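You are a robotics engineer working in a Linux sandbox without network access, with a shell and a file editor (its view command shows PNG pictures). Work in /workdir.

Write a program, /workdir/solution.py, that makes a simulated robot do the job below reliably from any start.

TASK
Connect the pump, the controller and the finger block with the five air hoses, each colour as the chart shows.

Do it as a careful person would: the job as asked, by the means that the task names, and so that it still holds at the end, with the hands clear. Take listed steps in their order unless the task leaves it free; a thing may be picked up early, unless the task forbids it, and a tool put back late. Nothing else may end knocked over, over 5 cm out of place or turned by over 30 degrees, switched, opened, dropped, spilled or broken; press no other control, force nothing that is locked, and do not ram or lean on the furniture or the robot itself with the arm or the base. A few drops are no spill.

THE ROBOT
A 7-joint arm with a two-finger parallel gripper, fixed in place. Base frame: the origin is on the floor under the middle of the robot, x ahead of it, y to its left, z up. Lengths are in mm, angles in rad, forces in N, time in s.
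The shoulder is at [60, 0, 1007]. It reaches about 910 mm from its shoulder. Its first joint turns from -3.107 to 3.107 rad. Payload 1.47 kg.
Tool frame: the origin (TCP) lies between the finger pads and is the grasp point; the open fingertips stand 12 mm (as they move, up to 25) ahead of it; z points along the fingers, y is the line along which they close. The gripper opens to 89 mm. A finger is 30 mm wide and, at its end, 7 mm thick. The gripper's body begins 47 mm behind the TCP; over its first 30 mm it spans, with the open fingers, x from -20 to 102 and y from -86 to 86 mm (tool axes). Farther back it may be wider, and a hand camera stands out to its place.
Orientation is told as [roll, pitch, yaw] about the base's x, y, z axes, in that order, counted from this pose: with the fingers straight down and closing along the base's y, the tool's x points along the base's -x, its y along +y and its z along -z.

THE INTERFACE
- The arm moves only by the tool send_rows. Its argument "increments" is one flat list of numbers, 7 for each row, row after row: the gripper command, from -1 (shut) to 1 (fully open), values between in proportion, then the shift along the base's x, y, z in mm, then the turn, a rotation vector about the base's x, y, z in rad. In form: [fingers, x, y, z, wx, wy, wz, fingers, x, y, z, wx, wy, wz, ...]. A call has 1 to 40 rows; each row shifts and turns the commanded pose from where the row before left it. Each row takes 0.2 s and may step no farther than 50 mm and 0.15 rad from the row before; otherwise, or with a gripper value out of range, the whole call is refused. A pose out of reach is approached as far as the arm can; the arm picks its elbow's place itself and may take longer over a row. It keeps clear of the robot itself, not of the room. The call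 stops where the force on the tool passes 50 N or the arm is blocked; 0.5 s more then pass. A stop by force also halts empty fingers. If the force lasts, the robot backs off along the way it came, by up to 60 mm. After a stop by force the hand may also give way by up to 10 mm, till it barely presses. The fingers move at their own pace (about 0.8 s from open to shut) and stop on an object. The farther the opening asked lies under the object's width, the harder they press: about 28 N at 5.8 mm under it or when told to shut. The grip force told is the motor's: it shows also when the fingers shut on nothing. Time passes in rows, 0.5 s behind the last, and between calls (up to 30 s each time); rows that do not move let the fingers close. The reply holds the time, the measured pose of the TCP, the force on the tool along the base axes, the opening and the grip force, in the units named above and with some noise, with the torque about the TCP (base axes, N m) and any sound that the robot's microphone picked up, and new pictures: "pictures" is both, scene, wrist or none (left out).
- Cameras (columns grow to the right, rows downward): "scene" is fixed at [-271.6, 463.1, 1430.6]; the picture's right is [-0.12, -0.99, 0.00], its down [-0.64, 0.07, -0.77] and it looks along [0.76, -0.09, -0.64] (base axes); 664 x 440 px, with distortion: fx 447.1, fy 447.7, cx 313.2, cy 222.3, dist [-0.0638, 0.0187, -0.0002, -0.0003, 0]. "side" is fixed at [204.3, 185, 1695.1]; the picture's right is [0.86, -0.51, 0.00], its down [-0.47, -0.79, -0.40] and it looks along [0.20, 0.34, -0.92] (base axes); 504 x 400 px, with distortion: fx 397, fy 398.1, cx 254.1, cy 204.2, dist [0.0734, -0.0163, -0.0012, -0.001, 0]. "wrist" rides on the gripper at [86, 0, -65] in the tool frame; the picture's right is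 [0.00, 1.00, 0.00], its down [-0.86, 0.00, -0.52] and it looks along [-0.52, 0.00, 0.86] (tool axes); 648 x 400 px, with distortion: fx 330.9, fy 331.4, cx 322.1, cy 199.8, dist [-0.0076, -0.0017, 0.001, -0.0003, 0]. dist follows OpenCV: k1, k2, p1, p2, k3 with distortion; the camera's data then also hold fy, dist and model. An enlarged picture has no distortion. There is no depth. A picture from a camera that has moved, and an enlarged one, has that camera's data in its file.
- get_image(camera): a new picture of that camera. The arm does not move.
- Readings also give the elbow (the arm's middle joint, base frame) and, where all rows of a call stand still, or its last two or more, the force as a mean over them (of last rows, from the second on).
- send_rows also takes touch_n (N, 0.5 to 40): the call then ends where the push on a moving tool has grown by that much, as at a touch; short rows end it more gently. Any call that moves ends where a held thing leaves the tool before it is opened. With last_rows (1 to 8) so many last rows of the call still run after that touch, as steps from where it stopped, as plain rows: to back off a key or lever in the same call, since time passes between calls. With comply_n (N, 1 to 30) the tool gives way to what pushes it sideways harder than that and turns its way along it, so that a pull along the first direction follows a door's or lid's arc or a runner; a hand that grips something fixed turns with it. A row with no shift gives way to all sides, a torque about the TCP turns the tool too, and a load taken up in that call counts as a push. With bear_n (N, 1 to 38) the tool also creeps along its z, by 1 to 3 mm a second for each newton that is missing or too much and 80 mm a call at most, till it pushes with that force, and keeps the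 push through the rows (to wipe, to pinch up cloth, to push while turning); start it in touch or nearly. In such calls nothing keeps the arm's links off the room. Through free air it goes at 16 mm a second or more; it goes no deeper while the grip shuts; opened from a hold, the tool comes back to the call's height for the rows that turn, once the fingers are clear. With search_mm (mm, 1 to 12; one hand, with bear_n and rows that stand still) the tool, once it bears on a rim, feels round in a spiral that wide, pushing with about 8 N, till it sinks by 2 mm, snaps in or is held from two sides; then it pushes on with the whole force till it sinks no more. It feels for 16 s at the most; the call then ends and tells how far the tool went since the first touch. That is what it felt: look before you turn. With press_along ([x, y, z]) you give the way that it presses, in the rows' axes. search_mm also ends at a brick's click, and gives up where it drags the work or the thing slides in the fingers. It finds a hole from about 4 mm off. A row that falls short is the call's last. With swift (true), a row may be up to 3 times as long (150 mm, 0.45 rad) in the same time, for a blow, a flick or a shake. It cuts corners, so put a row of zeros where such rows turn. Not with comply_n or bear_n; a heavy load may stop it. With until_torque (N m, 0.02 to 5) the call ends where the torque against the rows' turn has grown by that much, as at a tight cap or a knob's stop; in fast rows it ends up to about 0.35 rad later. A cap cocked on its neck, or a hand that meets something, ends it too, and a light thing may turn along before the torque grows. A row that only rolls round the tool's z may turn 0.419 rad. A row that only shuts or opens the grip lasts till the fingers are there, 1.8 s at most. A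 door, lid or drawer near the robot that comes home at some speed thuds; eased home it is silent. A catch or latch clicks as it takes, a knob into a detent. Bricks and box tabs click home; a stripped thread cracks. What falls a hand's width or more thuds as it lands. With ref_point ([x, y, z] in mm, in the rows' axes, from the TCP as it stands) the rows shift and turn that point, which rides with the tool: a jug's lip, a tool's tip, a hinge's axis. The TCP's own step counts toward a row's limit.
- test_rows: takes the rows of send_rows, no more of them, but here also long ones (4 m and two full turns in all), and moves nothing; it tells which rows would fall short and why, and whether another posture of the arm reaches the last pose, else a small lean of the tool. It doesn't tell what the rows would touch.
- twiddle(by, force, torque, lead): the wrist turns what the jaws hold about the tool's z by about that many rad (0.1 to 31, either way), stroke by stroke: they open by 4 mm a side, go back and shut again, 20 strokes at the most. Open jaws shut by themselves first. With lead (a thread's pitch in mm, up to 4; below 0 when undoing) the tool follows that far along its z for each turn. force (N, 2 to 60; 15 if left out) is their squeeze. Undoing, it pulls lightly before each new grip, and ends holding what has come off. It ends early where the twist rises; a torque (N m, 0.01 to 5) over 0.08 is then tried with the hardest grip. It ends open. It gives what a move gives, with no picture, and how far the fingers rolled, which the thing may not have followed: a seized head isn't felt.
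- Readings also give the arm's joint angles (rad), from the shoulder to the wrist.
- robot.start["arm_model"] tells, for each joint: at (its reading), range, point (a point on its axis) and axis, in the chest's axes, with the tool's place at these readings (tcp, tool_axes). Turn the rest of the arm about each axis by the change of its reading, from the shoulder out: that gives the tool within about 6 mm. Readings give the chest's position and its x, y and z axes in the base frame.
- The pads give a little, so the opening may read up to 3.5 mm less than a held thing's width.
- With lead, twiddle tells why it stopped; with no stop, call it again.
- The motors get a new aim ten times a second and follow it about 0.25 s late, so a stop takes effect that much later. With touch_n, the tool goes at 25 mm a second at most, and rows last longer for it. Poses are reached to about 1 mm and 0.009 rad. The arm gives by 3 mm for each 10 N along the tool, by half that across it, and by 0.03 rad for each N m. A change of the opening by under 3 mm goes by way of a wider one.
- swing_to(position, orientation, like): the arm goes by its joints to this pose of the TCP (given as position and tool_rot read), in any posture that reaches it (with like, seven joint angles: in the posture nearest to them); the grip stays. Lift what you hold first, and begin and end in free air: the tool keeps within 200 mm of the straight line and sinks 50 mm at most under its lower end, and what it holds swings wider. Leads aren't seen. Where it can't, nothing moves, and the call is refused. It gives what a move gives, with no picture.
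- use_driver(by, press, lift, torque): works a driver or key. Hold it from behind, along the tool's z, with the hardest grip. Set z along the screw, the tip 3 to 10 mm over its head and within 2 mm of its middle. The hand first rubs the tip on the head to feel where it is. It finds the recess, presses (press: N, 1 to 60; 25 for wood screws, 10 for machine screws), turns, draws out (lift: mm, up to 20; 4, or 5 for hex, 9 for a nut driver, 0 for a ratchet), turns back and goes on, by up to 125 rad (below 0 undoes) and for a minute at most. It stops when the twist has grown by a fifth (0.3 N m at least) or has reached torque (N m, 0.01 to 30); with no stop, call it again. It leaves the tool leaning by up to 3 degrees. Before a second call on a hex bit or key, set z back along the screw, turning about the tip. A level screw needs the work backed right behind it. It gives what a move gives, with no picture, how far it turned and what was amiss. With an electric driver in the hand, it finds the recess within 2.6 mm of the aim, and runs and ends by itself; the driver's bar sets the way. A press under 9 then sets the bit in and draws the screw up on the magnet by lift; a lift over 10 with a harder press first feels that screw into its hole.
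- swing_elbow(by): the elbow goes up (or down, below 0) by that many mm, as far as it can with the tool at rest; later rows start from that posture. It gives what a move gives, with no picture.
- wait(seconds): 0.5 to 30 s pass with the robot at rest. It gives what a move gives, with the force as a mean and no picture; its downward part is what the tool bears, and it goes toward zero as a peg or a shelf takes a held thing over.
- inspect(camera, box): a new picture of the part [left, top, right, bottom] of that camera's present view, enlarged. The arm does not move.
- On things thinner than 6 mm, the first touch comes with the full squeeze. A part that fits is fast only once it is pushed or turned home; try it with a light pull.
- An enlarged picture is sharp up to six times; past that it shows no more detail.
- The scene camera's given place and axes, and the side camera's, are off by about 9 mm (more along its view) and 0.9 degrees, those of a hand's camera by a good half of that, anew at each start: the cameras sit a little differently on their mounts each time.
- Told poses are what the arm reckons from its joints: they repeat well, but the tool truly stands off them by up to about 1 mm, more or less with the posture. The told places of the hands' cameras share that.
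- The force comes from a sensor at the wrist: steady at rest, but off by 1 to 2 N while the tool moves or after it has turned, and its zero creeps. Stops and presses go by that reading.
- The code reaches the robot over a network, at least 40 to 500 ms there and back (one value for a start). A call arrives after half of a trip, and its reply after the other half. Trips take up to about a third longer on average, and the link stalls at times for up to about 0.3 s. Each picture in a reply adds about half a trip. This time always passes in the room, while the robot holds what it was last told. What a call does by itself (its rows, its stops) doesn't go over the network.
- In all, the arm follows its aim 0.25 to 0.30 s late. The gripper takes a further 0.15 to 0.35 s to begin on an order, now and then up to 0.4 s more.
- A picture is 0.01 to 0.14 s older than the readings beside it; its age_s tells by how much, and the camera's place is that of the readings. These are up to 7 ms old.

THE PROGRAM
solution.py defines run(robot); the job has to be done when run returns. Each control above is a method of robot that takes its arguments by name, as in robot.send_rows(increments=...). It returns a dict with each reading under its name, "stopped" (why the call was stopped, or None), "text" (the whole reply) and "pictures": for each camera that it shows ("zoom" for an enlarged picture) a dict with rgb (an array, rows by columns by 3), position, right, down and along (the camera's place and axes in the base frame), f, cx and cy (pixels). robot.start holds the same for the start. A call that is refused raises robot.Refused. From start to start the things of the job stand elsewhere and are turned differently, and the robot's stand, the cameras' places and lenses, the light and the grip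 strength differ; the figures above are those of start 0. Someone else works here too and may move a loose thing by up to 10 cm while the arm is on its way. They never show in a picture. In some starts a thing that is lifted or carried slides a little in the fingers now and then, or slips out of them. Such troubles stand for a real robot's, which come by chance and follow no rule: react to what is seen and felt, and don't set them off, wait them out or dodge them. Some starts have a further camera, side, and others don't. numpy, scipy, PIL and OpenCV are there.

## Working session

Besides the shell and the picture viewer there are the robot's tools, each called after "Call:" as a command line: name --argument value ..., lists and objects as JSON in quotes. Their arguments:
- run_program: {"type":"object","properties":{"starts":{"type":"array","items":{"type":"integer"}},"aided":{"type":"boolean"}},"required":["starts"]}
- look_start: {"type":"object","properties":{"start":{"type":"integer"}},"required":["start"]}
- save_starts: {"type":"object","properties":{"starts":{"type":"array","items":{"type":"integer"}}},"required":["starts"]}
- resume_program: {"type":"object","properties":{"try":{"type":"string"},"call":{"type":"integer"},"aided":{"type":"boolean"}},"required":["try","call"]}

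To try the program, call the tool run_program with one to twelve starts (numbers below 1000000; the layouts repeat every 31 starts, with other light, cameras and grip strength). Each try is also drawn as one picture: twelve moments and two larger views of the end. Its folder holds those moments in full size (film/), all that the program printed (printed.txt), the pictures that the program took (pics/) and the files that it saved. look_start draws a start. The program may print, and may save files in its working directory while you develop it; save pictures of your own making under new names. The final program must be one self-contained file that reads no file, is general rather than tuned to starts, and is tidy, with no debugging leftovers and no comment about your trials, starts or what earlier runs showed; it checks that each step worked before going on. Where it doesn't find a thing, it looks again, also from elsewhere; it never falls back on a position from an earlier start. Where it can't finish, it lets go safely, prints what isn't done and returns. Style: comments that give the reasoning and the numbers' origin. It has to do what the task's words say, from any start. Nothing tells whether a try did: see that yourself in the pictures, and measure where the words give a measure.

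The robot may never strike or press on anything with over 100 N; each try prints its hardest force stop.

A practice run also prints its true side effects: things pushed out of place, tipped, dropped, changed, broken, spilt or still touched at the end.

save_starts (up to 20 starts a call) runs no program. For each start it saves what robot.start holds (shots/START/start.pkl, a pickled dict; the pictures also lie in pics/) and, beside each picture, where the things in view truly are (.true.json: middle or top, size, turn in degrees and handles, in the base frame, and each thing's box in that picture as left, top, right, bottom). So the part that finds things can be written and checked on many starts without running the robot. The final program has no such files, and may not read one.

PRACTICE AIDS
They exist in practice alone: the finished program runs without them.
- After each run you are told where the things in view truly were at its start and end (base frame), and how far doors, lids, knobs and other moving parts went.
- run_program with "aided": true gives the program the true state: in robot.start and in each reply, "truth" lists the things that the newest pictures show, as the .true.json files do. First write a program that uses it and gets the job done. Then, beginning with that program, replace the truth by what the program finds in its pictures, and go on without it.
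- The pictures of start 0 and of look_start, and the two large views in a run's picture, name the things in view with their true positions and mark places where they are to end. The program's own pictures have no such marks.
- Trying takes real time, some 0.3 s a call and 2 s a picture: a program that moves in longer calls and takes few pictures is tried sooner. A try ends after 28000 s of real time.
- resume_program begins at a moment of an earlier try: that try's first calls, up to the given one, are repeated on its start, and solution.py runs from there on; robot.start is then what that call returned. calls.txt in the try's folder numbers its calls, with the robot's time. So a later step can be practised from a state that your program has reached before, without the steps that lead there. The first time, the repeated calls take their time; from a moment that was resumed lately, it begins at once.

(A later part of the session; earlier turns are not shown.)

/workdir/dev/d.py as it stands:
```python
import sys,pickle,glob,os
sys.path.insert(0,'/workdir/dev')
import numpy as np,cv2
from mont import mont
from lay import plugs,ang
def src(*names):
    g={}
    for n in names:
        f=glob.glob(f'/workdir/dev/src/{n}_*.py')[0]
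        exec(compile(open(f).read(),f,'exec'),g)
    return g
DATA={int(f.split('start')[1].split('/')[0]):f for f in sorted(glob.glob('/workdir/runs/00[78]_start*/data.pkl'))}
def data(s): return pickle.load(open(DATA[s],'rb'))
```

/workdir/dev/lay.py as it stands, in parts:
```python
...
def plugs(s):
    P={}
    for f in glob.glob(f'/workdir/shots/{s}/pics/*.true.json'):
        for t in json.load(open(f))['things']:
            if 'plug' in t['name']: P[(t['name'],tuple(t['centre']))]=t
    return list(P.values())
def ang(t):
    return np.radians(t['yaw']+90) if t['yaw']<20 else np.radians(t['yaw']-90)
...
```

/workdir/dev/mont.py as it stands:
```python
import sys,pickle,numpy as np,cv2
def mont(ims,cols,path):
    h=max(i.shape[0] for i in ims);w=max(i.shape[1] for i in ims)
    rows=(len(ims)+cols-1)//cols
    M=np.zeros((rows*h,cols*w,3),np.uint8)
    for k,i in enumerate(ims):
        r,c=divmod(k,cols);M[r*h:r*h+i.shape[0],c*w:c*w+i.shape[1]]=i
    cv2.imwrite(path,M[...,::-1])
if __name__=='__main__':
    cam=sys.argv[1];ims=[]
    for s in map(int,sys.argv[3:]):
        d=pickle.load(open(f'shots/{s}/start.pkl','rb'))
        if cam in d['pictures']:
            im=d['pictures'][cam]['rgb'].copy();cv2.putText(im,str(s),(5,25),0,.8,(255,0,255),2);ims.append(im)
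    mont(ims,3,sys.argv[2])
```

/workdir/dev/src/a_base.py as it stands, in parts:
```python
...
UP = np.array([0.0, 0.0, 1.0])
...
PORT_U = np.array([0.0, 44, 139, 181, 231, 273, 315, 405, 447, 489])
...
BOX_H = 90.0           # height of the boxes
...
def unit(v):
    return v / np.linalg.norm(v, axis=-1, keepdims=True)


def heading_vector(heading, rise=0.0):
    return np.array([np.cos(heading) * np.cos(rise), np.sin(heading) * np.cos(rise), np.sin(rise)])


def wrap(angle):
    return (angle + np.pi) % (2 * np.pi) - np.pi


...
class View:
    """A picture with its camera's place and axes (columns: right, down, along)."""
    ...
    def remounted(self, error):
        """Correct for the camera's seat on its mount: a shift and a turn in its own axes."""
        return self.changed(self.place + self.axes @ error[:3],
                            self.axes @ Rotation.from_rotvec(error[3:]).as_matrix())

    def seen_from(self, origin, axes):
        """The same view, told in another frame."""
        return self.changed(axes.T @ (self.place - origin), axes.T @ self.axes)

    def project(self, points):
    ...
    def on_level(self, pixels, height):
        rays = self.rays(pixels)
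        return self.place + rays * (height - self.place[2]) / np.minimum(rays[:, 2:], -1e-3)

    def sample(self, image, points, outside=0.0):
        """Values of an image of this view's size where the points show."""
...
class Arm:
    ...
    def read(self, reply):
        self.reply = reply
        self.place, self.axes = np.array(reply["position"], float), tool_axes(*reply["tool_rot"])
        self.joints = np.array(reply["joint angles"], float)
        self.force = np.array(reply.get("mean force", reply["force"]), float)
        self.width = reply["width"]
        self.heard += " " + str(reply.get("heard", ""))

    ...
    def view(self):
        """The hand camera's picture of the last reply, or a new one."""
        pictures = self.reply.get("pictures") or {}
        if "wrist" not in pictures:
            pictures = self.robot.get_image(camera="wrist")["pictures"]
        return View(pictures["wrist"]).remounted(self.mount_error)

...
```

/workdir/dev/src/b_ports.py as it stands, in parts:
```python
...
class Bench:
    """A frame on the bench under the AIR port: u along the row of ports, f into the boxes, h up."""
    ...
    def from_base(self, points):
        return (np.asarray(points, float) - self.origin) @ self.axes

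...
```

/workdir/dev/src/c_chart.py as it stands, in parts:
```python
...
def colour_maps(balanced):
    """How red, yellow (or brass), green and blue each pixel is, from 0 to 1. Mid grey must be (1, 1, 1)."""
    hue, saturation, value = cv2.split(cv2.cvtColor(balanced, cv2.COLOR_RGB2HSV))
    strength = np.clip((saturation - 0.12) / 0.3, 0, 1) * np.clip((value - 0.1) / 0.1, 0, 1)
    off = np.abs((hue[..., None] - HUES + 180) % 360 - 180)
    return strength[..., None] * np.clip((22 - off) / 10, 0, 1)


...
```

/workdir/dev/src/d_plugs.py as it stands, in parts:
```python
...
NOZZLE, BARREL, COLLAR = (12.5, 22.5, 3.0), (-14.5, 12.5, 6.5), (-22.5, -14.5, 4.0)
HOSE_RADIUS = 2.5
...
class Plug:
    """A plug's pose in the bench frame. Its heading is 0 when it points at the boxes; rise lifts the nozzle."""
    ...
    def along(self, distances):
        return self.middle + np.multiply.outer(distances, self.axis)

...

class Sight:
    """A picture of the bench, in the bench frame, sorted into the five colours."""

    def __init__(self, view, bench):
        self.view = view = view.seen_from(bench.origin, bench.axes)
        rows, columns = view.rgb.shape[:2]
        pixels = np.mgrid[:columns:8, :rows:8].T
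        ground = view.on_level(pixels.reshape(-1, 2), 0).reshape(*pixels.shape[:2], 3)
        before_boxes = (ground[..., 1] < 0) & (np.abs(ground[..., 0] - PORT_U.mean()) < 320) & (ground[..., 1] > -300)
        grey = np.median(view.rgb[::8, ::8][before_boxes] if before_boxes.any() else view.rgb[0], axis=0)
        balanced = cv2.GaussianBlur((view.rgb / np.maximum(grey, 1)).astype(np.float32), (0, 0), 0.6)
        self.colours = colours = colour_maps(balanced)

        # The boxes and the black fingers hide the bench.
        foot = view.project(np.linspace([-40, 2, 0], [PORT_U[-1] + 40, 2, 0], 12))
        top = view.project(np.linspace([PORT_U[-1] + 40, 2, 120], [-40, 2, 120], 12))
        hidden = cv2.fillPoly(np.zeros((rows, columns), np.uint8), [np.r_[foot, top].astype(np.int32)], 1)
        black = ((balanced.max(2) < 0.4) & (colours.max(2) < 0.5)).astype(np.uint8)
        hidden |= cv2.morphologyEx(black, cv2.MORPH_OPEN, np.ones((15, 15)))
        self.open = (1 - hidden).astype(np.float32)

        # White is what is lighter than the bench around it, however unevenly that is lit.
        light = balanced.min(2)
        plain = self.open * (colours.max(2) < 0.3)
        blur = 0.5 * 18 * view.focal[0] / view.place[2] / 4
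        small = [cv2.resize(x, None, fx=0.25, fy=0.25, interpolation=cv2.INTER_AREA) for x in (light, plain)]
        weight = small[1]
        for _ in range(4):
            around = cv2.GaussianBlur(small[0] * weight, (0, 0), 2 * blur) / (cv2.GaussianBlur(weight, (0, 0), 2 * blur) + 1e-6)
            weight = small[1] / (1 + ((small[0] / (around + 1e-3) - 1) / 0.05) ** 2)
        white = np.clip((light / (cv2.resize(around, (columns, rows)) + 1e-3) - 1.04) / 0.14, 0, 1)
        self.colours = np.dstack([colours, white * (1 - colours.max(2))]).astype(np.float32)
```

View /workdir/dev/v/a.png

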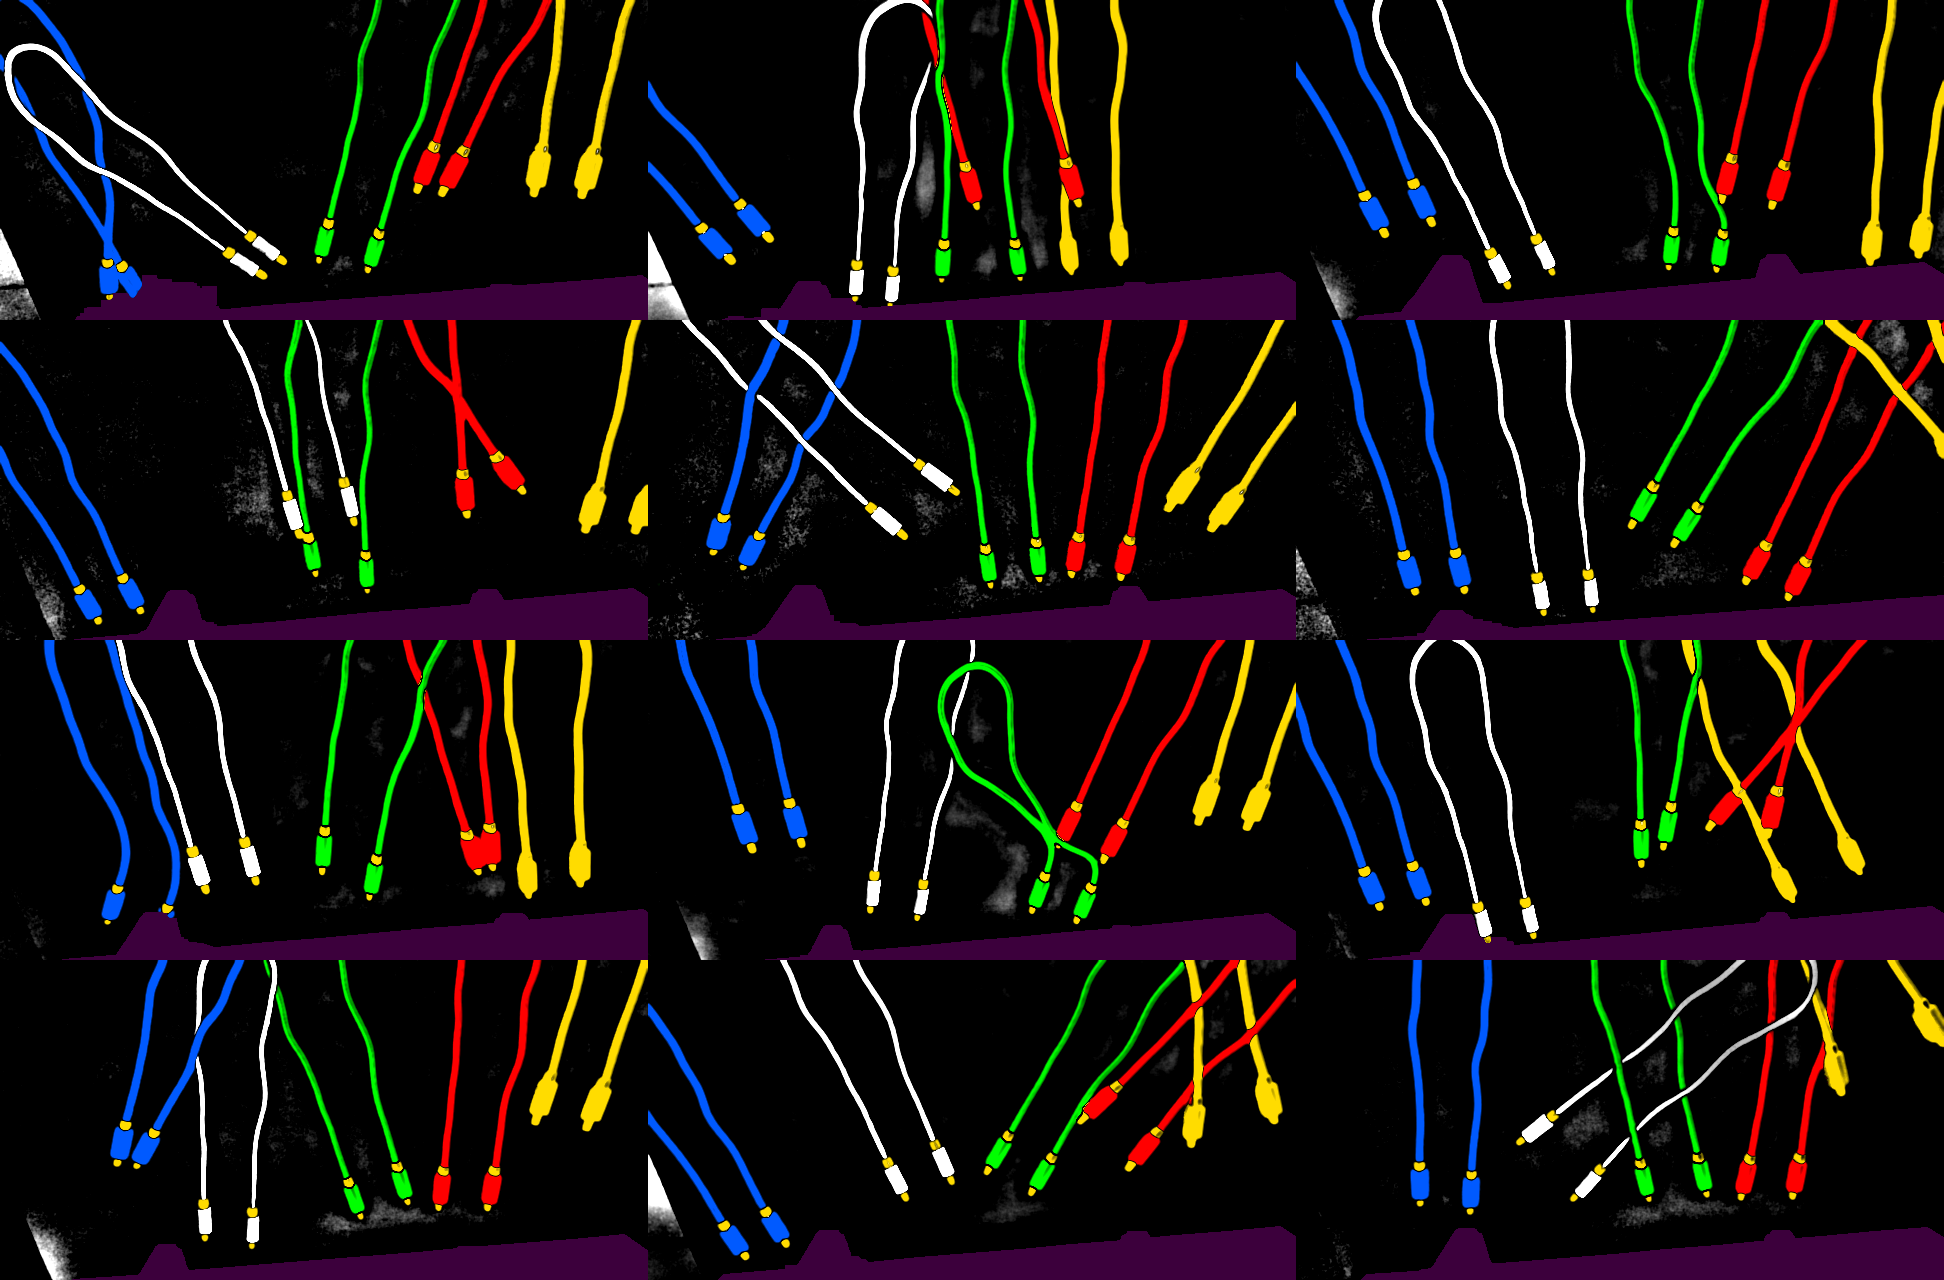

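```bash
cd /workdir/dev; python3 - <<'EOF'
s=open('src/d_plugs.py').read()
s=s[:s.index('class Sight')]+'''class Sight:
    """A picture of the bench, in the bench frame, sorted into the five colours."""

    def __init__(self, view, bench):
        self.view = view = view.seen_from(bench.origin, bench.axes)
        rows, columns = view.rgb.shape[:2]
        ground = view.on_level(np.mgrid[:columns:8, :rows:8].T.reshape(-1, 2), 0)
        on_bench = (ground[:, 1] < 0) & (np.abs(ground[:, 0] - PORT_U.mean()) < 320)
        grey = np.median(view.rgb[::8, ::8].reshape(-1, 3)[on_bench | ~on_bench.any()], axis=0)
        balanced = cv2.GaussianBlur((view.rgb / np.maximum(grey, 1)).astype(np.float32), (0, 0), 0.6)
        colours = colour_maps(balanced)
        coloured = colours.max(2)

        # The boxes and the black fingers hide the bench.
        face = np.r_[np.linspace([-40, 2, 0], [PORT_U[-1] + 40, 2, 0], 12),
                     np.linspace([PORT_U[-1] + 40, 2, BOX_H], [-40, 2, BOX_H], 12)]
        hidden = cv2.fillPoly(np.zeros((rows, columns), np.uint8), [view.project(face).astype(np.int32)], 1)
        black = ((balanced.max(2) < 0.4) & (coloured < 0.5)).astype(np.uint8)
        self.open = 1 - (hidden | cv2.morphologyEx(black, cv2.MORPH_OPEN, np.ones((15, 15)))).astype(np.float32)

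        # White is what is lighter than the bench around it, however unevenly that is lit. The
        # bench's light is a mean over about 18 mm that gives outliers less and less weight.
        light = balanced.min(2)
        small, plain = (cv2.resize(x, None, fx=0.25, fy=0.25, interpolation=cv2.INTER_AREA)
                        for x in (light, self.open * (coloured < 0.3)))
        blur, weight = 0.25 * 18 * view.focal[0] / view.place[2], plain
        for _ in range(4):
            around = cv2.GaussianBlur(small * weight, (0, 0), blur) / (cv2.GaussianBlur(weight, (0, 0), blur) + 1e-6)
            weight = plain / (1 + ((small / (around + 1e-3) - 1) / 0.05) ** 2)
        white = np.clip((light / (cv2.resize(around, (columns, rows)) + 1e-3) - 1.04) / 0.14, 0, 1) * (1 - coloured)
        self.colours = np.dstack([colours, white]).astype(np.float32)

    def outline(self, plug, margin):
        """A mask of the pixels that a plug covers."""
        mask = np.zeros(self.open.shape, np.uint8)
        side = unit(np.cross(plug.axis, UP))
        ring = np.array([side * np.cos(a) + np.cross(side, plug.axis) * np.sin(a) for a in np.arange(12) * np.pi / 6])
        for rear, front, radius in (NOZZLE, BARREL, COLLAR):
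            rims = plug.along([rear - margin, front + margin])[:, None] + (radius + margin) * ring
            cv2.fillConvexPoly(mask, cv2.convexHull(self.view.project(rims.reshape(-1, 3)).round().astype(np.int32)), 1)
        return mask > 0

    def layers(self, colour, known=()):
        """What tells of one colour's plugs: that colour, brass, and whether the pixel counts.

        Pixels that a known plug explains count no longer.
        """
        counts = self.open.copy()
        for plug in known:
            counts[self.outline(plug, 1.0)] = 0
        return np.dstack([self.colours[..., colour] * counts, self.colours[..., YELLOW] * counts, counts])


def plug_pattern(s, y, slant, colour):
    """How a plug looks at points s (along) and y (across) of the plane through its axis that faces the camera.

    slant is the cotangent of the angle between its axis and the way to the camera. The result weighs
    the layers of a Sight so that a perfect match sums up to 1 and a bare bench to less than 0.
    """
    def covers(rear, front, radius):
        bulge = abs(slant) * np.sqrt(np.maximum(radius ** 2 - y ** 2, 0))
        return (np.abs(y) < radius) & (s > rear - bulge) & (s < front + bulge)

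    barrel, nozzle, collar = covers(*BARREL), covers(*NOZZLE), covers(*COLLAR)
    hose = covers(COLLAR[0] - 12, COLLAR[0], HOSE_RADIUS) & ~collar
    brass = (nozzle & (~barrel | (slant > 0))) | (collar & (~barrel | (slant < 0)))
    own = barrel & ~brass | hose
    around = (np.abs(y) < BARREL[2] + 3) & (s > COLLAR[0] - 12) & (s < NOZZLE[1] + 4) & ~own & ~brass
    # Neighbours may lie close by, so colour outside the plug counts only half against it.
    if colour == YELLOW:
        own, brass = own | brass, np.zeros_like(brass)
    weights = np.stack([2.0 * own - 1.0 * around - 1.0 * brass, 4.0 * brass, -1.0 * own - 2.0 * brass], -1)
    if colour != YELLOW:
        weights[..., 1] -= 0.5 * around + 1.0 * own
    return (weights / (own.sum() + 2.0 * brass.sum())).astype(np.float32)


def fit_plug(plug, sights, layers, height_known=False):
    """Climb from a rough pose to the one that matches the pictures best."""
    s, y = (grid.ravel() for grid in np.mgrid[-34:28:1.0, -9:9.1:1.0])
    seeing = []
    for sight, layer in zip(sights, layers):
        sight_line = unit(sight.view.place - plug.middle)
        seen = sight.view.sample(layer, plug.along(np.linspace(-20, 20, 9)))[:, 2].mean()
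        if seen > 0.3 and sight_line[2] > 0.55:
            slant = sight_line @ plug.axis / np.linalg.norm(np.cross(sight_line, plug.axis))
            seeing.append((sight.view, layer, sight_line, plug_pattern(s, y, slant, plug.colour)))
    if not seeing:
        return Plug(plug.colour, plug.middle, plug.heading, plug.rise, -1.0)

    def match(pose):
        axis = heading_vector(pose[3] + np.pi / 2, pose[4])
        scores = [np.sum(view.sample(layer, pose[:3] + np.outer(s, axis) + np.outer(y, unit(np.cross(axis, line))))
                         * weights) for view, layer, line, weights in seeing]
        # Unless the pictures say otherwise, it lies flat on the bench.
        return np.mean(scores) - 0.002 * (pose[2] - BARREL[2]) - 0.3 * pose[4] ** 2

    pose = np.r_[plug.middle, plug.heading, plug.rise]
    best = match(pose)
    stereo = len(seeing) > 1 and not height_known
    for size in (2.0, 1.0, 0.5, 0.25):
        for _ in range(8):
            axis, before = heading_vector(pose[3] + np.pi / 2), best
            moves = [np.r_[axis, 0, 0], np.r_[np.cross(axis, UP), 0, 0], np.r_[0, 0, 0, 0.06, 0]]
            if stereo:
                line = np.mean([line / line[2] for _, _, line, _ in seeing], axis=0)
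                moves += [np.r_[line, 0, 0], np.r_[0, 0, 0, 0, 0.06]]
            for move, sign in itertools.product(moves, (size, -size)):
                trial = pose + sign * move
                trial[2] = max(trial[2], BARREL[2] + 13 * abs(trial[4]))
                score = match(trial)
                if score > best:
                    pose, best = trial, score
            if best == before:
                break
    return Plug(plug.colour, pose[:3], wrap(pose[3]), pose[4], best)


def find_plugs(sights, colour, count, known, region):
    """Up to so many loose plugs of a colour within a region (u and f from, to), the best match first."""
    cell = 1.5
    u, f = np.meshgrid(np.arange(*region[:2], cell), np.arange(*region[2:], cell))
    x, y = np.meshgrid(*[np.arange(-24, 25) * cell] * 2)
    headings = np.arange(-np.pi, np.pi, np.pi / 16)
    patterns = [plug_pattern(y * np.cos(a) - x * np.sin(a), x * np.cos(a) + y * np.sin(a), 0.3, colour) for a in headings]
    found = []
    while len(found) < count:
        layers = [sight.layers(colour, [*known, *found]) for sight in sights]
        rough = []
        for height in (7.0, 16.0):    # on the bench, or on top of another plug
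            plan = sum(sight.view.sample(layer, np.dstack([u, f, np.full_like(u, height)]))
                       for sight, layer in zip(sights, layers))
            plan = cv2.copyMakeBorder(plan / np.maximum(plan[..., 2:], 1), 24, 24, 24, 24, cv2.BORDER_CONSTANT)
            for heading, pattern in zip(headings, patterns):
                _, score, _, (column, row) = cv2.minMaxLoc(cv2.matchTemplate(plan, pattern, cv2.TM_CCORR))
                rough.append(Plug(colour, [u[row, column], f[row, column], height], heading, 0.0, score))
        tried = []
        for plug in sorted(rough, key=lambda plug: -plug.score):
            if len(tried) < 3 and all(np.linalg.norm(plug.along(15) - other.along(15)) > 14 for other in tried):
                tried.append(plug)
        best = max((fit_plug(plug, sights, layers) for plug in tried), key=lambda plug: plug.score)
        if best.score < 0.2:
            break
        found.append(best)
    return found
'''
open('src/d_plugs.py','w').write(s)
EOF
cat > t9.py <<'EOF'
from d import *
import time
G=src('a','b','c','d'); globals().update(G)
np.set_printoptions(precision=1,suppress=True,linewidth=170)
E=[]
for s in (map(int,sys.argv[1:]) if sys.argv[1:] else DATA):
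    D=data(s);B=Bench(D['origin'],D['heading']);t0=time.time()
    S=[Sight(View(r['pictures']['wrist']).remounted(D['mount']),B) for r in D['sur']]
    T=plugs(s%31); known=[]; txt=''
    for c in (0,2,3,4,1):
        F=find_plugs(S,c,3,known,(-130,600,-260,0)); known+=F[:2]
        txt+=' |'+COLOURS[c][0]
        for k,p in enumerate(F):
            if k==2: txt+=' X%.2f'%p.score; continue
            tt=min([t for t in T if t['name'][0]==COLOURS[c][0]],key=lambda t:np.linalg.norm(B.from_base(t['centre'])-p.middle))
            d=p.middle-B.from_base(tt['centre']); e=np.r_[d@p.axis,d@np.cross(p.axis,UP),d[2],np.degrees(wrap(p.heading+B.heading-ang(tt))),np.degrees(p.rise)-(90-tt['tilt'])]
            E.append(np.r_[c,e]); txt+=' %.2f'%p.score
            if np.abs(e/[2,2,2.5,4,6]).max()>1: txt+=str(e)
    print(s,txt,round(time.time()-t0,1))
E=np.array(E)
for c in range(5): print(c,np.median(E[E[:,0]==c,1:],0),E[E[:,0]==c,1:].std(0))
EOF
python3 t9.py
```

```text
35  |r 0.68 0.52 |g 0.55 0.54 |b 0.45 0.51[ 1.5 -0.3 -0.6  0.6 -6.3] |w 0.54 0.50 |y 0.80 0.79 11.9
52  |r 0.69 0.57[-0.5 -0.  -2.9  0.5  3.7] |g 0.53 0.48 |b 0.73 0.72 |w 0.52 0.51 |y 0.75[-2.3  0.6 -0.9  0.1  0. ] 0.75 12.2
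37  |r 0.62 0.53 |g 0.52 0.50 |b 0.70 0.73 |w 0.58 0.52 |y 0.81 0.82 12.2
39  |r 0.67[-2.1 -0.4 -2.   0.6  8.6] 0.67 |g 0.50 0.42 |b 0.63 0.61 |w 0.54 0.50 |y 0.65[-1.6  2.2 -0.2 -0.8  1.7] 0.80 11.7
43  |r 0.62 0.59 |g 0.48 0.53 |b 0.62 0.60 |w 0.62 0.59 |y 0.77 0.78 11.3
48  |r 0.62 0.59 |g 0.55 0.53 |b 0.60 0.58 |w 0.52 0.49 |y 0.82[   0.4    0.7    1.2 -179.4    0. ] 0.81 11.2
49  |r 0.56 0.65 |g 0.56 0.60 |b 0.58 0.53 |w 0.56 0.41 |y 0.82 0.81 11.4
53  |r 0.68 0.46 |g 0.57 0.54 |b 0.75 0.71 |w 0.49 0.46 |y 0.83 0.83 11.5
57  |r 0.65 0.51 |g 0.60[-0.4  0.7 -0.1  0.1 -6.4] 0.60 |b 0.69 0.66 |w 0.54 0.46 |y 0.81 0.79 11.8
58  |r 0.51 0.62 |g 0.52 0.52 |b 0.65[ 0.6  0.6 -0.1  0.2 -6.4] 0.65 |w 0.51 0.47 |y 0.79 0.79 11.6
59  |r 0.69[ 1.3 -0.8  0.5  0.3 -6.6] 0.67 |g 0.50 0.48 |b 0.68 0.62 |w 0.55 0.52 |y 0.77 0.75 11.9
60  |r 0.59 0.57 |g 0.49[-0.4 -0.4  0.  -0.3 -7.4] 0.44 |b 0.59 0.55 |w 0.52 0.45 |y 0.70 0.63 12.3
0 [0.1 0.4 0.1 0.5 0. ] [0.9 0.5 0.9 0.4 2.8]
1 [-0.8  0.6  0.1  0.2  0. ] [ 0.9  0.6  0.5 35.9  1.7]
2 [0.  0.4 0.1 0.  0. ] [0.7 0.6 0.6 0.4 1.9]
3 [-0.   0.4  0.3 -0.4  0. ] [1.  0.5 0.5 0.5 2. ]
4 [-0.5  0.2  0.8 -0.7 -1.7] [0.7 0.6 0.6 0.6 1.4]
```

```bash
cd /workdir/dev; python3 - <<'EOF'
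from d import *
D=data(48)
mont([r['pictures']['wrist']['rgb'] for r in D['sur'][1:]],2,'v/a.png')
print([t for t in plugs(17) if t['name'][0]=='y'])
EOF
cat /workdir/runs/005_start0/printed.txt | head -80; cat /workdir/runs/005_start0/calls.txt | head -30 | cut -c1-200
```

```text
[{'name': 'yellow hose plug', 'centre': [148.0, 549.0, 746.0], 'size': [13.0, 13.0, 45.0], 'yaw': -178.0, 'tilt': 90, 'foot_top_z': [739.0, 754.0], 'box': [243, 288, 257, 299]}, {'name': 'yellow hose plug', 'centre': [126.0, 560.0, 747.0], 'size': [13.0, 13.0, 45.0], 'yaw': 173.0, 'tilt': 91, 'foot_top_z': [739.0, 755.0], 'box': [234, 285, 250, 296]}]
[413.8 480.7 918.3] -> [413.7, 479.9, 919.2] [0.002, -0.241, 0.859] F [-0.8, -0.9, 0.6] T [0.11, -0.1, 0.0] w 26.0 0.1 None [0.997, 0.305, -0.061, 1.869, 0.0, 0.73, -3.061] {} 2.9s
[413.8 480.7 798.3] -> [414.3, 480.3, 798.6] [0.002, -0.239, 0.857] F [-0.3, -0.4, 0.5] T [0.06, -0.03, 0.0] w 26.0 0.0 None [0.833, 0.511, 0.108, 1.948, -0.152, 0.449, -2.948] {'mean force': [-0.06, -0.5, 0.02]} 3.2s
[413.8 480.7 774.3] -> [414.1, 480.4, 775.0] [0.002, -0.239, 0.857] F [-0.2, -0.9, 0.4] T [0.12, -0.02, 0.02] w 26.0 0.1 None [0.792, 0.565, 0.147, 1.946, -0.225, 0.403, -2.896] {'mean force': [-0.18, -0.65, 0.27]} 2.1s
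[413.8 480.7 764.3] -> [413.7, 480.7, 766.4] [0.002, -0.239, 0.857] F [-0.5, -0.4, 0.4] T [0.03, -0.05, 0.0] w 26.0 0.2 stopped in row 11: the force on the tool changed by as much as was asked; the commanded pose now lies on the row's line, as far along as the tool got [0.752, 0.59, 0.185, 1.941, -0.29, 0.393, -2.848] {'stopped in row 11': "the force on the tool changed by as much as was asked; the commanded pose now lies on the row's line, as far along as the tool got"} 3.9s
time: 9.8
position: [413.7, 480.7, 766.4]
tool_rot: [0.002, -0.239, 0.857]
force: [-0.5, -0.4, 0.4]
wrist_torque: [0.03, -0.05, 0.0]
width: 26.0
finger_force: 0.2
joint angles: [0.752, 0.59, 0.185, 1.941, -0.29, 0.393, -2.848]
elbow: [203.9, 148.0, 1222.2]
joints allow a turn about the tool's z of: [6.283, -0.698]
chest position: [-0.0, -0.3, 1007.2]
chest axes: [[1.0, 0.0, 0.0], [0.0, 1.0, 0.0], [0.0, 0.0, 1.0]]
stopped in row 11: the force on the tool changed by as much as was asked; the commanded pose now lies on the row's line, as far along as the tool got
[413.7 480.7 766.4] -> [413.8, 480.7, 766.4] [0.002, -0.239, 0.857] F [-0.4, -0.3, 0.2] T [0.04, -0.04, 0.0] w 26.0 0.1 None [0.752, 0.59, 0.185, 1.943, -0.29, 0.393, -2.848] {'mean force': [-0.3, -0.26, 0.19]} 1.4s
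[413.7 480.7 767.4] -> [414.8, 480.7, 767.6] [0.002, -0.239, 0.857] F [-0.4, -0.2, 0.0] T [0.03, -0.05, 0.0] w 26.0 0.1 None [0.749, 0.588, 0.187, 1.939, -0.288, 0.396, -2.852] {'mean force': [-0.17, -0.04, 0.07]} 1.0s
[413.7 480.7 767.4] -> [414.7, 480.7, 767.5] [0.002, -0.239, 0.857] F [-0.2, -0.1, -0.2] T [0.0, -0.02, -0.01] w 12.7 27.9 None [0.75, 0.588, 0.187, 1.939, -0.288, 0.396, -2.852] {'mean force': [-0.29, -0.04, 0.03]} 4.3s
[413.7 480.7 805.4] -> [414.3, 480.5, 805.4] [0.002, -0.239, 0.857] F [-0.2, -0.1, -0.4] T [0.01, -0.03, -0.01] w 12.7 27.6 None [0.719, 0.508, 0.227, 1.943, -0.264, 0.475, -2.873] {'mean force': [-0.33, 0.02, -0.18]} 5.8s
[474.  473.5 806.3] -> [474.8, 473.6, 806.7] [-0.005, -0.243, 0.787] F [-0.4, 0.1, 0.0] T [-0.02, -0.04, -0.02] w 12.7 28.4 None [0.663, 0.593, 0.211, 1.796, -0.258, 0.534, -2.896] {'mean force': [-0.25, 0.02, -0.18]} 6.7s
[485.3 484.8 806.3] -> [485.8, 484.3, 806.3] [-0.005, -0.243, 0.787] F [-0.4, 0.1, -0.5] T [-0.01, -0.05, -0.01] w 12.7 28.3 None [0.667, 0.639, 0.211, 1.721, -0.26, 0.564, -2.902] {'mean force': [-0.36, 0.12, -0.35]} 4.7s
[486.7 486.2 806.3] -> [487.1, 485.8, 806.3] [-0.005, -0.243, 0.787] F [-0.2, -0.1, -0.3] T [0.02, -0.02, -0.01] w 12.7 27.7 None [0.668, 0.646, 0.211, 1.709, -0.26, 0.569, -2.902] {'mean force': [-0.36, 0.03, -0.27]} 2.8s
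[487.4 486.9 806.3] -> [488.4, 486.7, 806.2] [-0.005, -0.243, 0.787] F [-0.4, 0.0, -0.1] T [-0.01, -0.05, -0.02] w 12.7 27.7 None [0.668, 0.649, 0.211, 1.702, -0.26, 0.572, -2.902] {'mean force': [-0.25, 0.18, -0.32]} 2.5s
[488.1 487.6 806.3] -> [488.4, 486.7, 806.3] [-0.005, -0.243, 0.787] F [-0.3, 0.2, -0.2] T [-0.02, -0.03, -0.02] w 12.7 27.9 None [0.668, 0.649, 0.211, 1.702, -0.26, 0.572, -2.902] {'mean force': [-0.32, 0.21, -0.28]} 1.5s
[488.8 488.3 806.3] -> [489.4, 487.8, 806.4] [-0.005, -0.243, 0.787] F [-0.1, 0.2, -0.1] T [-0.04, 0.01, -0.01] w 12.7 27.8 None [0.668, 0.654, 0.211, 1.695, -0.262, 0.576, -2.904] {'mean force': [-0.19, 0.16, -0.01]} 2.7s
[489.5 489.  806.3] -> [489.6, 488.6, 806.1] [-0.005, -0.243, 0.787] F [-0.1, 0.1, -0.1] T [-0.02, 0.0, -0.01] w 12.7 27.7 None [0.67, 0.656, 0.211, 1.689, -0.262, 0.578, -2.902] {'mean force': [-0.16, 0.18, -0.09]} 1.8s
[490.2 489.7 806.3] -> [490.9, 489.0, 805.8] [-0.005, -0.241, 0.785] F [0.3, -1.4, -0.4] T [-0.09, -0.05, -0.07] w 12.7 28.1 None [0.67, 0.66, 0.209, 1.682, -0.262, 0.581, -2.902] {'mean force': [-0.02, -1.24, -0.13]} 1.8s
[490.9 490.4 806.3] -> [491.6, 489.6, 806.0] [-0.007, -0.241, 0.785] F [-0.2, -2.8, -0.2] T [-0.08, -0.05, -0.08] w 12.7 27.7 None [0.67, 0.663, 0.209, 1.679, -0.264, 0.585, -2.901] {'mean force': [-0.13, -2.69, -0.17]} 2.0s
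[491.6 491.1 806.3] -> [492.0, 489.9, 806.0] [-0.007, -0.241, 0.785] F [-0.5, -3.2, 0.0] T [-0.07, -0.04, -0.08] w 12.7 27.8 None [0.672, 0.665, 0.209, 1.676, -0.262, 0.586, -2.902] {'mean force': [-0.46, -3.24, -0.19]} 2.8s
[492.4 491.9 806.3] -> [493.0, 490.7, 806.0] [-0.007, -0.239, 0.785] F [-1.5, -4.4, 0.3] T [-0.04, -0.02, -0.07] w 12.7 28.4 None [0.672, 0.668, 0.211, 1.667, -0.262, 0.59, -2.902] {'mean force': [-1.62, -4.26, 0.24]} 2.4s
[493.1 492.6 806.3] -> [493.6, 491.5, 805.7] [-0.007, -0.239, 0.785] F [-1.8, -4.0, 0.2] T [-0.11, -0.07, -0.09] w 12.7 27.6 None [0.672, 0.672, 0.211, 1.662, -0.262, 0.593, -2.904] {'mean force': [-1.62, -4.06, 0.21]} 2.4s
[493.8 493.3 806.3] -> [493.6, 491.5, 805.7] [-0.007, -0.239, 0.785] F [-1.7, -4.1, 0.1] T [-0.09, -0.05, -0.08] w 12.7 27.5 None [0.672, 0.672, 0.211, 1.662, -0.262, 0.593, -2.904] {'mean force': [-1.57, -4.02, 0.18]} 1.7s
[494.5 494.  806.3] -> [494.0, 491.8, 805.7] [-0.007, -0.237, 0.785] F [-2.7, -5.0, 0.7] T [-0.12, -0.04, -0.09] w 12.7 27.5 None [0.672, 0.675, 0.211, 1.656, -0.262, 0.597, -2.904] {'mean force': [-2.72, -5.1, 0.72]} 2.9s
[495.2 494.7 806.3] -> [494.3, 492.3, 806.1] [-0.007, -0.235, 0.785] F [-3.5, -6.7, 1.5] T [-0.12, -0.04, -0.1] w 12.7 27.7 None [0.674, 0.677, 0.211, 1.651, -0.262, 0.602, -2.902] {'mean force': [-3.49, -6.69, 1.32]} 2.2s
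[495.9 495.4 806.3] -> [494.6, 492.7, 806.1] [-0.005, -0.236, 0.782] F [-4.2, -7.6, 1.7] T [-0.12, -0.03, -0.1] w 12.7 28.1 None [0.672, 0.681, 0.213, 1.646, -0.26, 0.606, -2.902] {'mean force': [-4.35, -7.53, 1.76]} 2.4s
[496.6 496.1 806.3] -> [495.0, 492.8, 805.6] [-0.003, -0.234, 0.784] F [-5.3, -7.8, 1.6] T [-0.16, -0.01, -0.09] w 12.7 27.1 None [0.67, 0.682, 0.213, 1.644, -0.26, 0.607, -2.906] {'mean force': [-5.14, -7.8, 1.86]} 2.2s
[497.3 496.8 806.3] -> [495.3, 493.1, 805.7] [-0.006, -0.23, 0.782] F [-5.6, -8.9, 1.5] T [-0.2, 0.03, -0.1] w 12.7 28.3 None [0.672, 0.686, 0.213, 1.637, -0.26, 0.613, -2.904] {'mean force': [-5.69, -8.86, 1.56]} 2.3s
[498.  497.5 806.3] -> [496.5, 494.5, 805.8] [-0.003, -0.232, 0.784] F [-4.6, -6.8, 0.5] T [-0.16, -0.01, -0.08] w 12.7 28.1 None [0.67, 0.689, 0.215, 1.632, -0.26, 0.613, -2.908] {'mean force': [-4.68, -6.79, 0.61]} 2.8s
[498.7 498.2 806.3] -> [497.3, 495.4, 805.7] [-0.003, -0.234, 0.782] F [-4.0, -7.5, 0.8] T [-0.13, 0.03, -0.08] w 12.7 28.1 None [0.672, 0.693, 0.213, 1.625, -0.26, 0.616, -2.906] {'mean force': [-3.98, -7.46, 1.01], 'heard': 'snap'} 2.4s
[499.4 498.9 806.3] -> [497.9, 495.9, 805.7] [-0.003, -0.234, 0.784] F [-4.3, -7.2, 0.9] T [-0.13, 0.04, -0.06] w 12.7 27.9 None [0.672, 0.696, 0.215, 1.621, -0.26, 0.618, -2.908] {'mean force': [-4.33, -7.2, 0.87]} 2.5s
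[500.1 499.6 806.3] -> [498.2, 496.2, 805.7] [-0.005, -0.23, 0.782] F [-5.6, -9.4, 1.6] T [-0.17, 0.07, -0.07] w 12.7 28.5 None [0.672, 0.698, 0.215, 1.614, -0.26, 0.623, -2.908] {'mean force': [-5.5, -9.39, 1.71]} 3.0s
[500.8 500.3 806.3] -> [498.3, 496.3, 805.7] [-0.004, -0.229, 0.784] F [-7.7, -10.7, 2.3] T [-0.2, 0.1, -0.05] w 12.7 27.9 None [0.672, 0.7, 0.216, 1.611, -0.258, 0.628, -2.909] {'mean force': [-7.24, -10.54, 2.25]} 1.5s
[500.1 499.6 806.3] -> [498.2, 496.3, 805.7] [-0.004, -0.229, 0.784] F [-6.3, -9.8, 1.8] T [-0.21, 0.08, -0.07] w 12.7 27.7 None [0.672, 0.7, 0.215, 1.613, -0.26, 0.627, -2.908] {'mean force': [-6.39, -9.97, 1.84]} 2.3s
[499.4 498.9 806.3] -> [498.2, 496.2, 805.6] [-0.004, -0.232, 0.782] F [-3.6, -7.1, 0.6] T [-0.18, 0.04, -0.08] w 12.7 28.0 None [0.672, 0.698, 0.215, 1.618, -0.262, 0.62, -2.906] {'mean force': [-4.11, -7.39, 0.73]} 2.3s
[498.7 498.2 806.3] -> [498.2, 496.2, 805.6] [-0.003, -0.234, 0.784] F [-2.4, -5.2, -0.3] T [-0.14, 0.01, -0.06] w 12.7 28.4 None [0.67, 0.696, 0.215, 1.621, -0.262, 0.616, -2.906] {'mean force': [-2.52, -5.28, -0.16]} 2.3s
[498.  497.5 806.3] -> [498.1, 496.1, 805.5] [-0.003, -0.237, 0.784] F [-0.3, -2.8, -1.7] T [-0.07, -0.08, -0.06] w 12.7 27.8 None [0.67, 0.695, 0.215, 1.625, -0.262, 0.609, -2.906] {'mean force': [-0.14, -2.64, -1.62]} 1.7s
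[497.3 496.8 806.3] -> [498.1, 496.1, 805.5] [-0.003, -0.237, 0.784] F [-0.1, -2.8, -1.5] T [-0.07, -0.03, -0.06] w 12.7 27.1 None [0.67, 0.695, 0.215, 1.627, -0.262, 0.609, -2.906] {'mean force': [-0.17, -2.68, -1.53]} 2.0s
[496.6 496.1 806.3] -> [498.0, 496.0, 805.6] [-0.003, -0.241, 0.782] F [2.1, -0.2, -2.9] T [-0.07, -0.09, -0.07] w 12.7 28.0 None [0.67, 0.691, 0.215, 1.632, -0.264, 0.602, -2.904] {'mean force': [2.17, -0.3, -3.06]} 3.0s
[495.9 495.4 806.3] -> [498.0, 495.9, 805.8] [-0.002, -0.244, 0.784] F [3.1, 1.1, -3.6] T [0.0, -0.09, -0.06] w 12.7 27.7 None [0.668, 0.689, 0.215, 1.635, -0.264, 0.599, -2.904] {'mean force': [3.02, 1.27, -3.68]} 2.1s
[495.2 494.7 806.3] -> [497.8, 495.5, 806.4] [-0.002, -0.249, 0.784] F [4.6, 2.6, -3.3] T [0.03, -0.14, -0.06] w 12.7 28.2 None [0.668, 0.684, 0.215, 1.642, -0.265, 0.59, -2.902] {'mean force': [4.73, 2.52, -3.56]} 1.9s
[496.2 495.7 806.3] -> [497.9, 495.5, 806.5] [-0.002, -0.246, 0.784] F [2.6, 0.5, -2.6] T [0.01, -0.09, -0.05] w 12.7 28.5 None [0.668, 0.688, 0.216, 1.639, -0.265, 0.597, -2.904] {'mean force': [2.69, 0.49, -2.56]} 1.5s
[496.2 495.7 806.3] -> [496.6, 495.6, 806.2] [0.005, -0.241, 0.782] F [-0.1, 0.3, -0.4] T [-0.03, -0.02, -0.01] w 21.6 0.0 None [0.661, 0.688, 0.223, 1.637, -0.258, 0.6, -2.909] {'mean force': [0.59, 0.1, -0.84]} 4.2s
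[489.2 488.7 846.3] -> [489.4, 488.3, 846.4] [0.005, -0.241, 0.782] F [-0.2, 0.2, -0.5] T [-0.02, -0.05, -0.01] w 21.6 0.0 None [0.668, 0.586, 0.216, 1.677, -0.209, 0.658, -2.939] {'mean force': [-0.14, 0.17, -0.4]} 3.3s
[446.7 446.2 946.3] -> [447.7, 446.5, 946.2] [-0.002, -0.002, 0.784] F [-0.1, 0.4, -0.2] T [-0.06, 0.0, 0.01] w 21.6 0.0 None [0.632, 0.44, 0.281, 1.536, -0.129, 1.182, -2.988] {'mean force': [-0.73, -0.03, 0.15]} 2.6s
1 2.9 s send_rows
2 4.9 s send_rows
3 6.5 s send_rows
4 9.8 s send_rows
5 11.3 s send_rows
6 12.8 s send_rows
7 15.0 s send_rows
8 15.5 s inspect
9 17.6 s send_rows
10 20.2 s send_rows
11 20.6 s inspect
12 22.8 s send_rows
13 23.3 s inspect
14 23.7 s inspect
15 25.3 s send_rows
16 26.7 s send_rows
17 28.2 s send_rows
18 29.6 s send_rows
19 31.0 s send_rows
20 32.5 s send_rows
21 33.9 s send_rows
22 35.3 s send_rows
23 36.7 s send_rows
24 38.2 s send_rows
25 39.6 s send_rows
26 41.0 s send_rows
27 42.5 s send_rows
28 43.9 s send_rows
29 45.3 s send_rows
30 46.7 s send_rows
```

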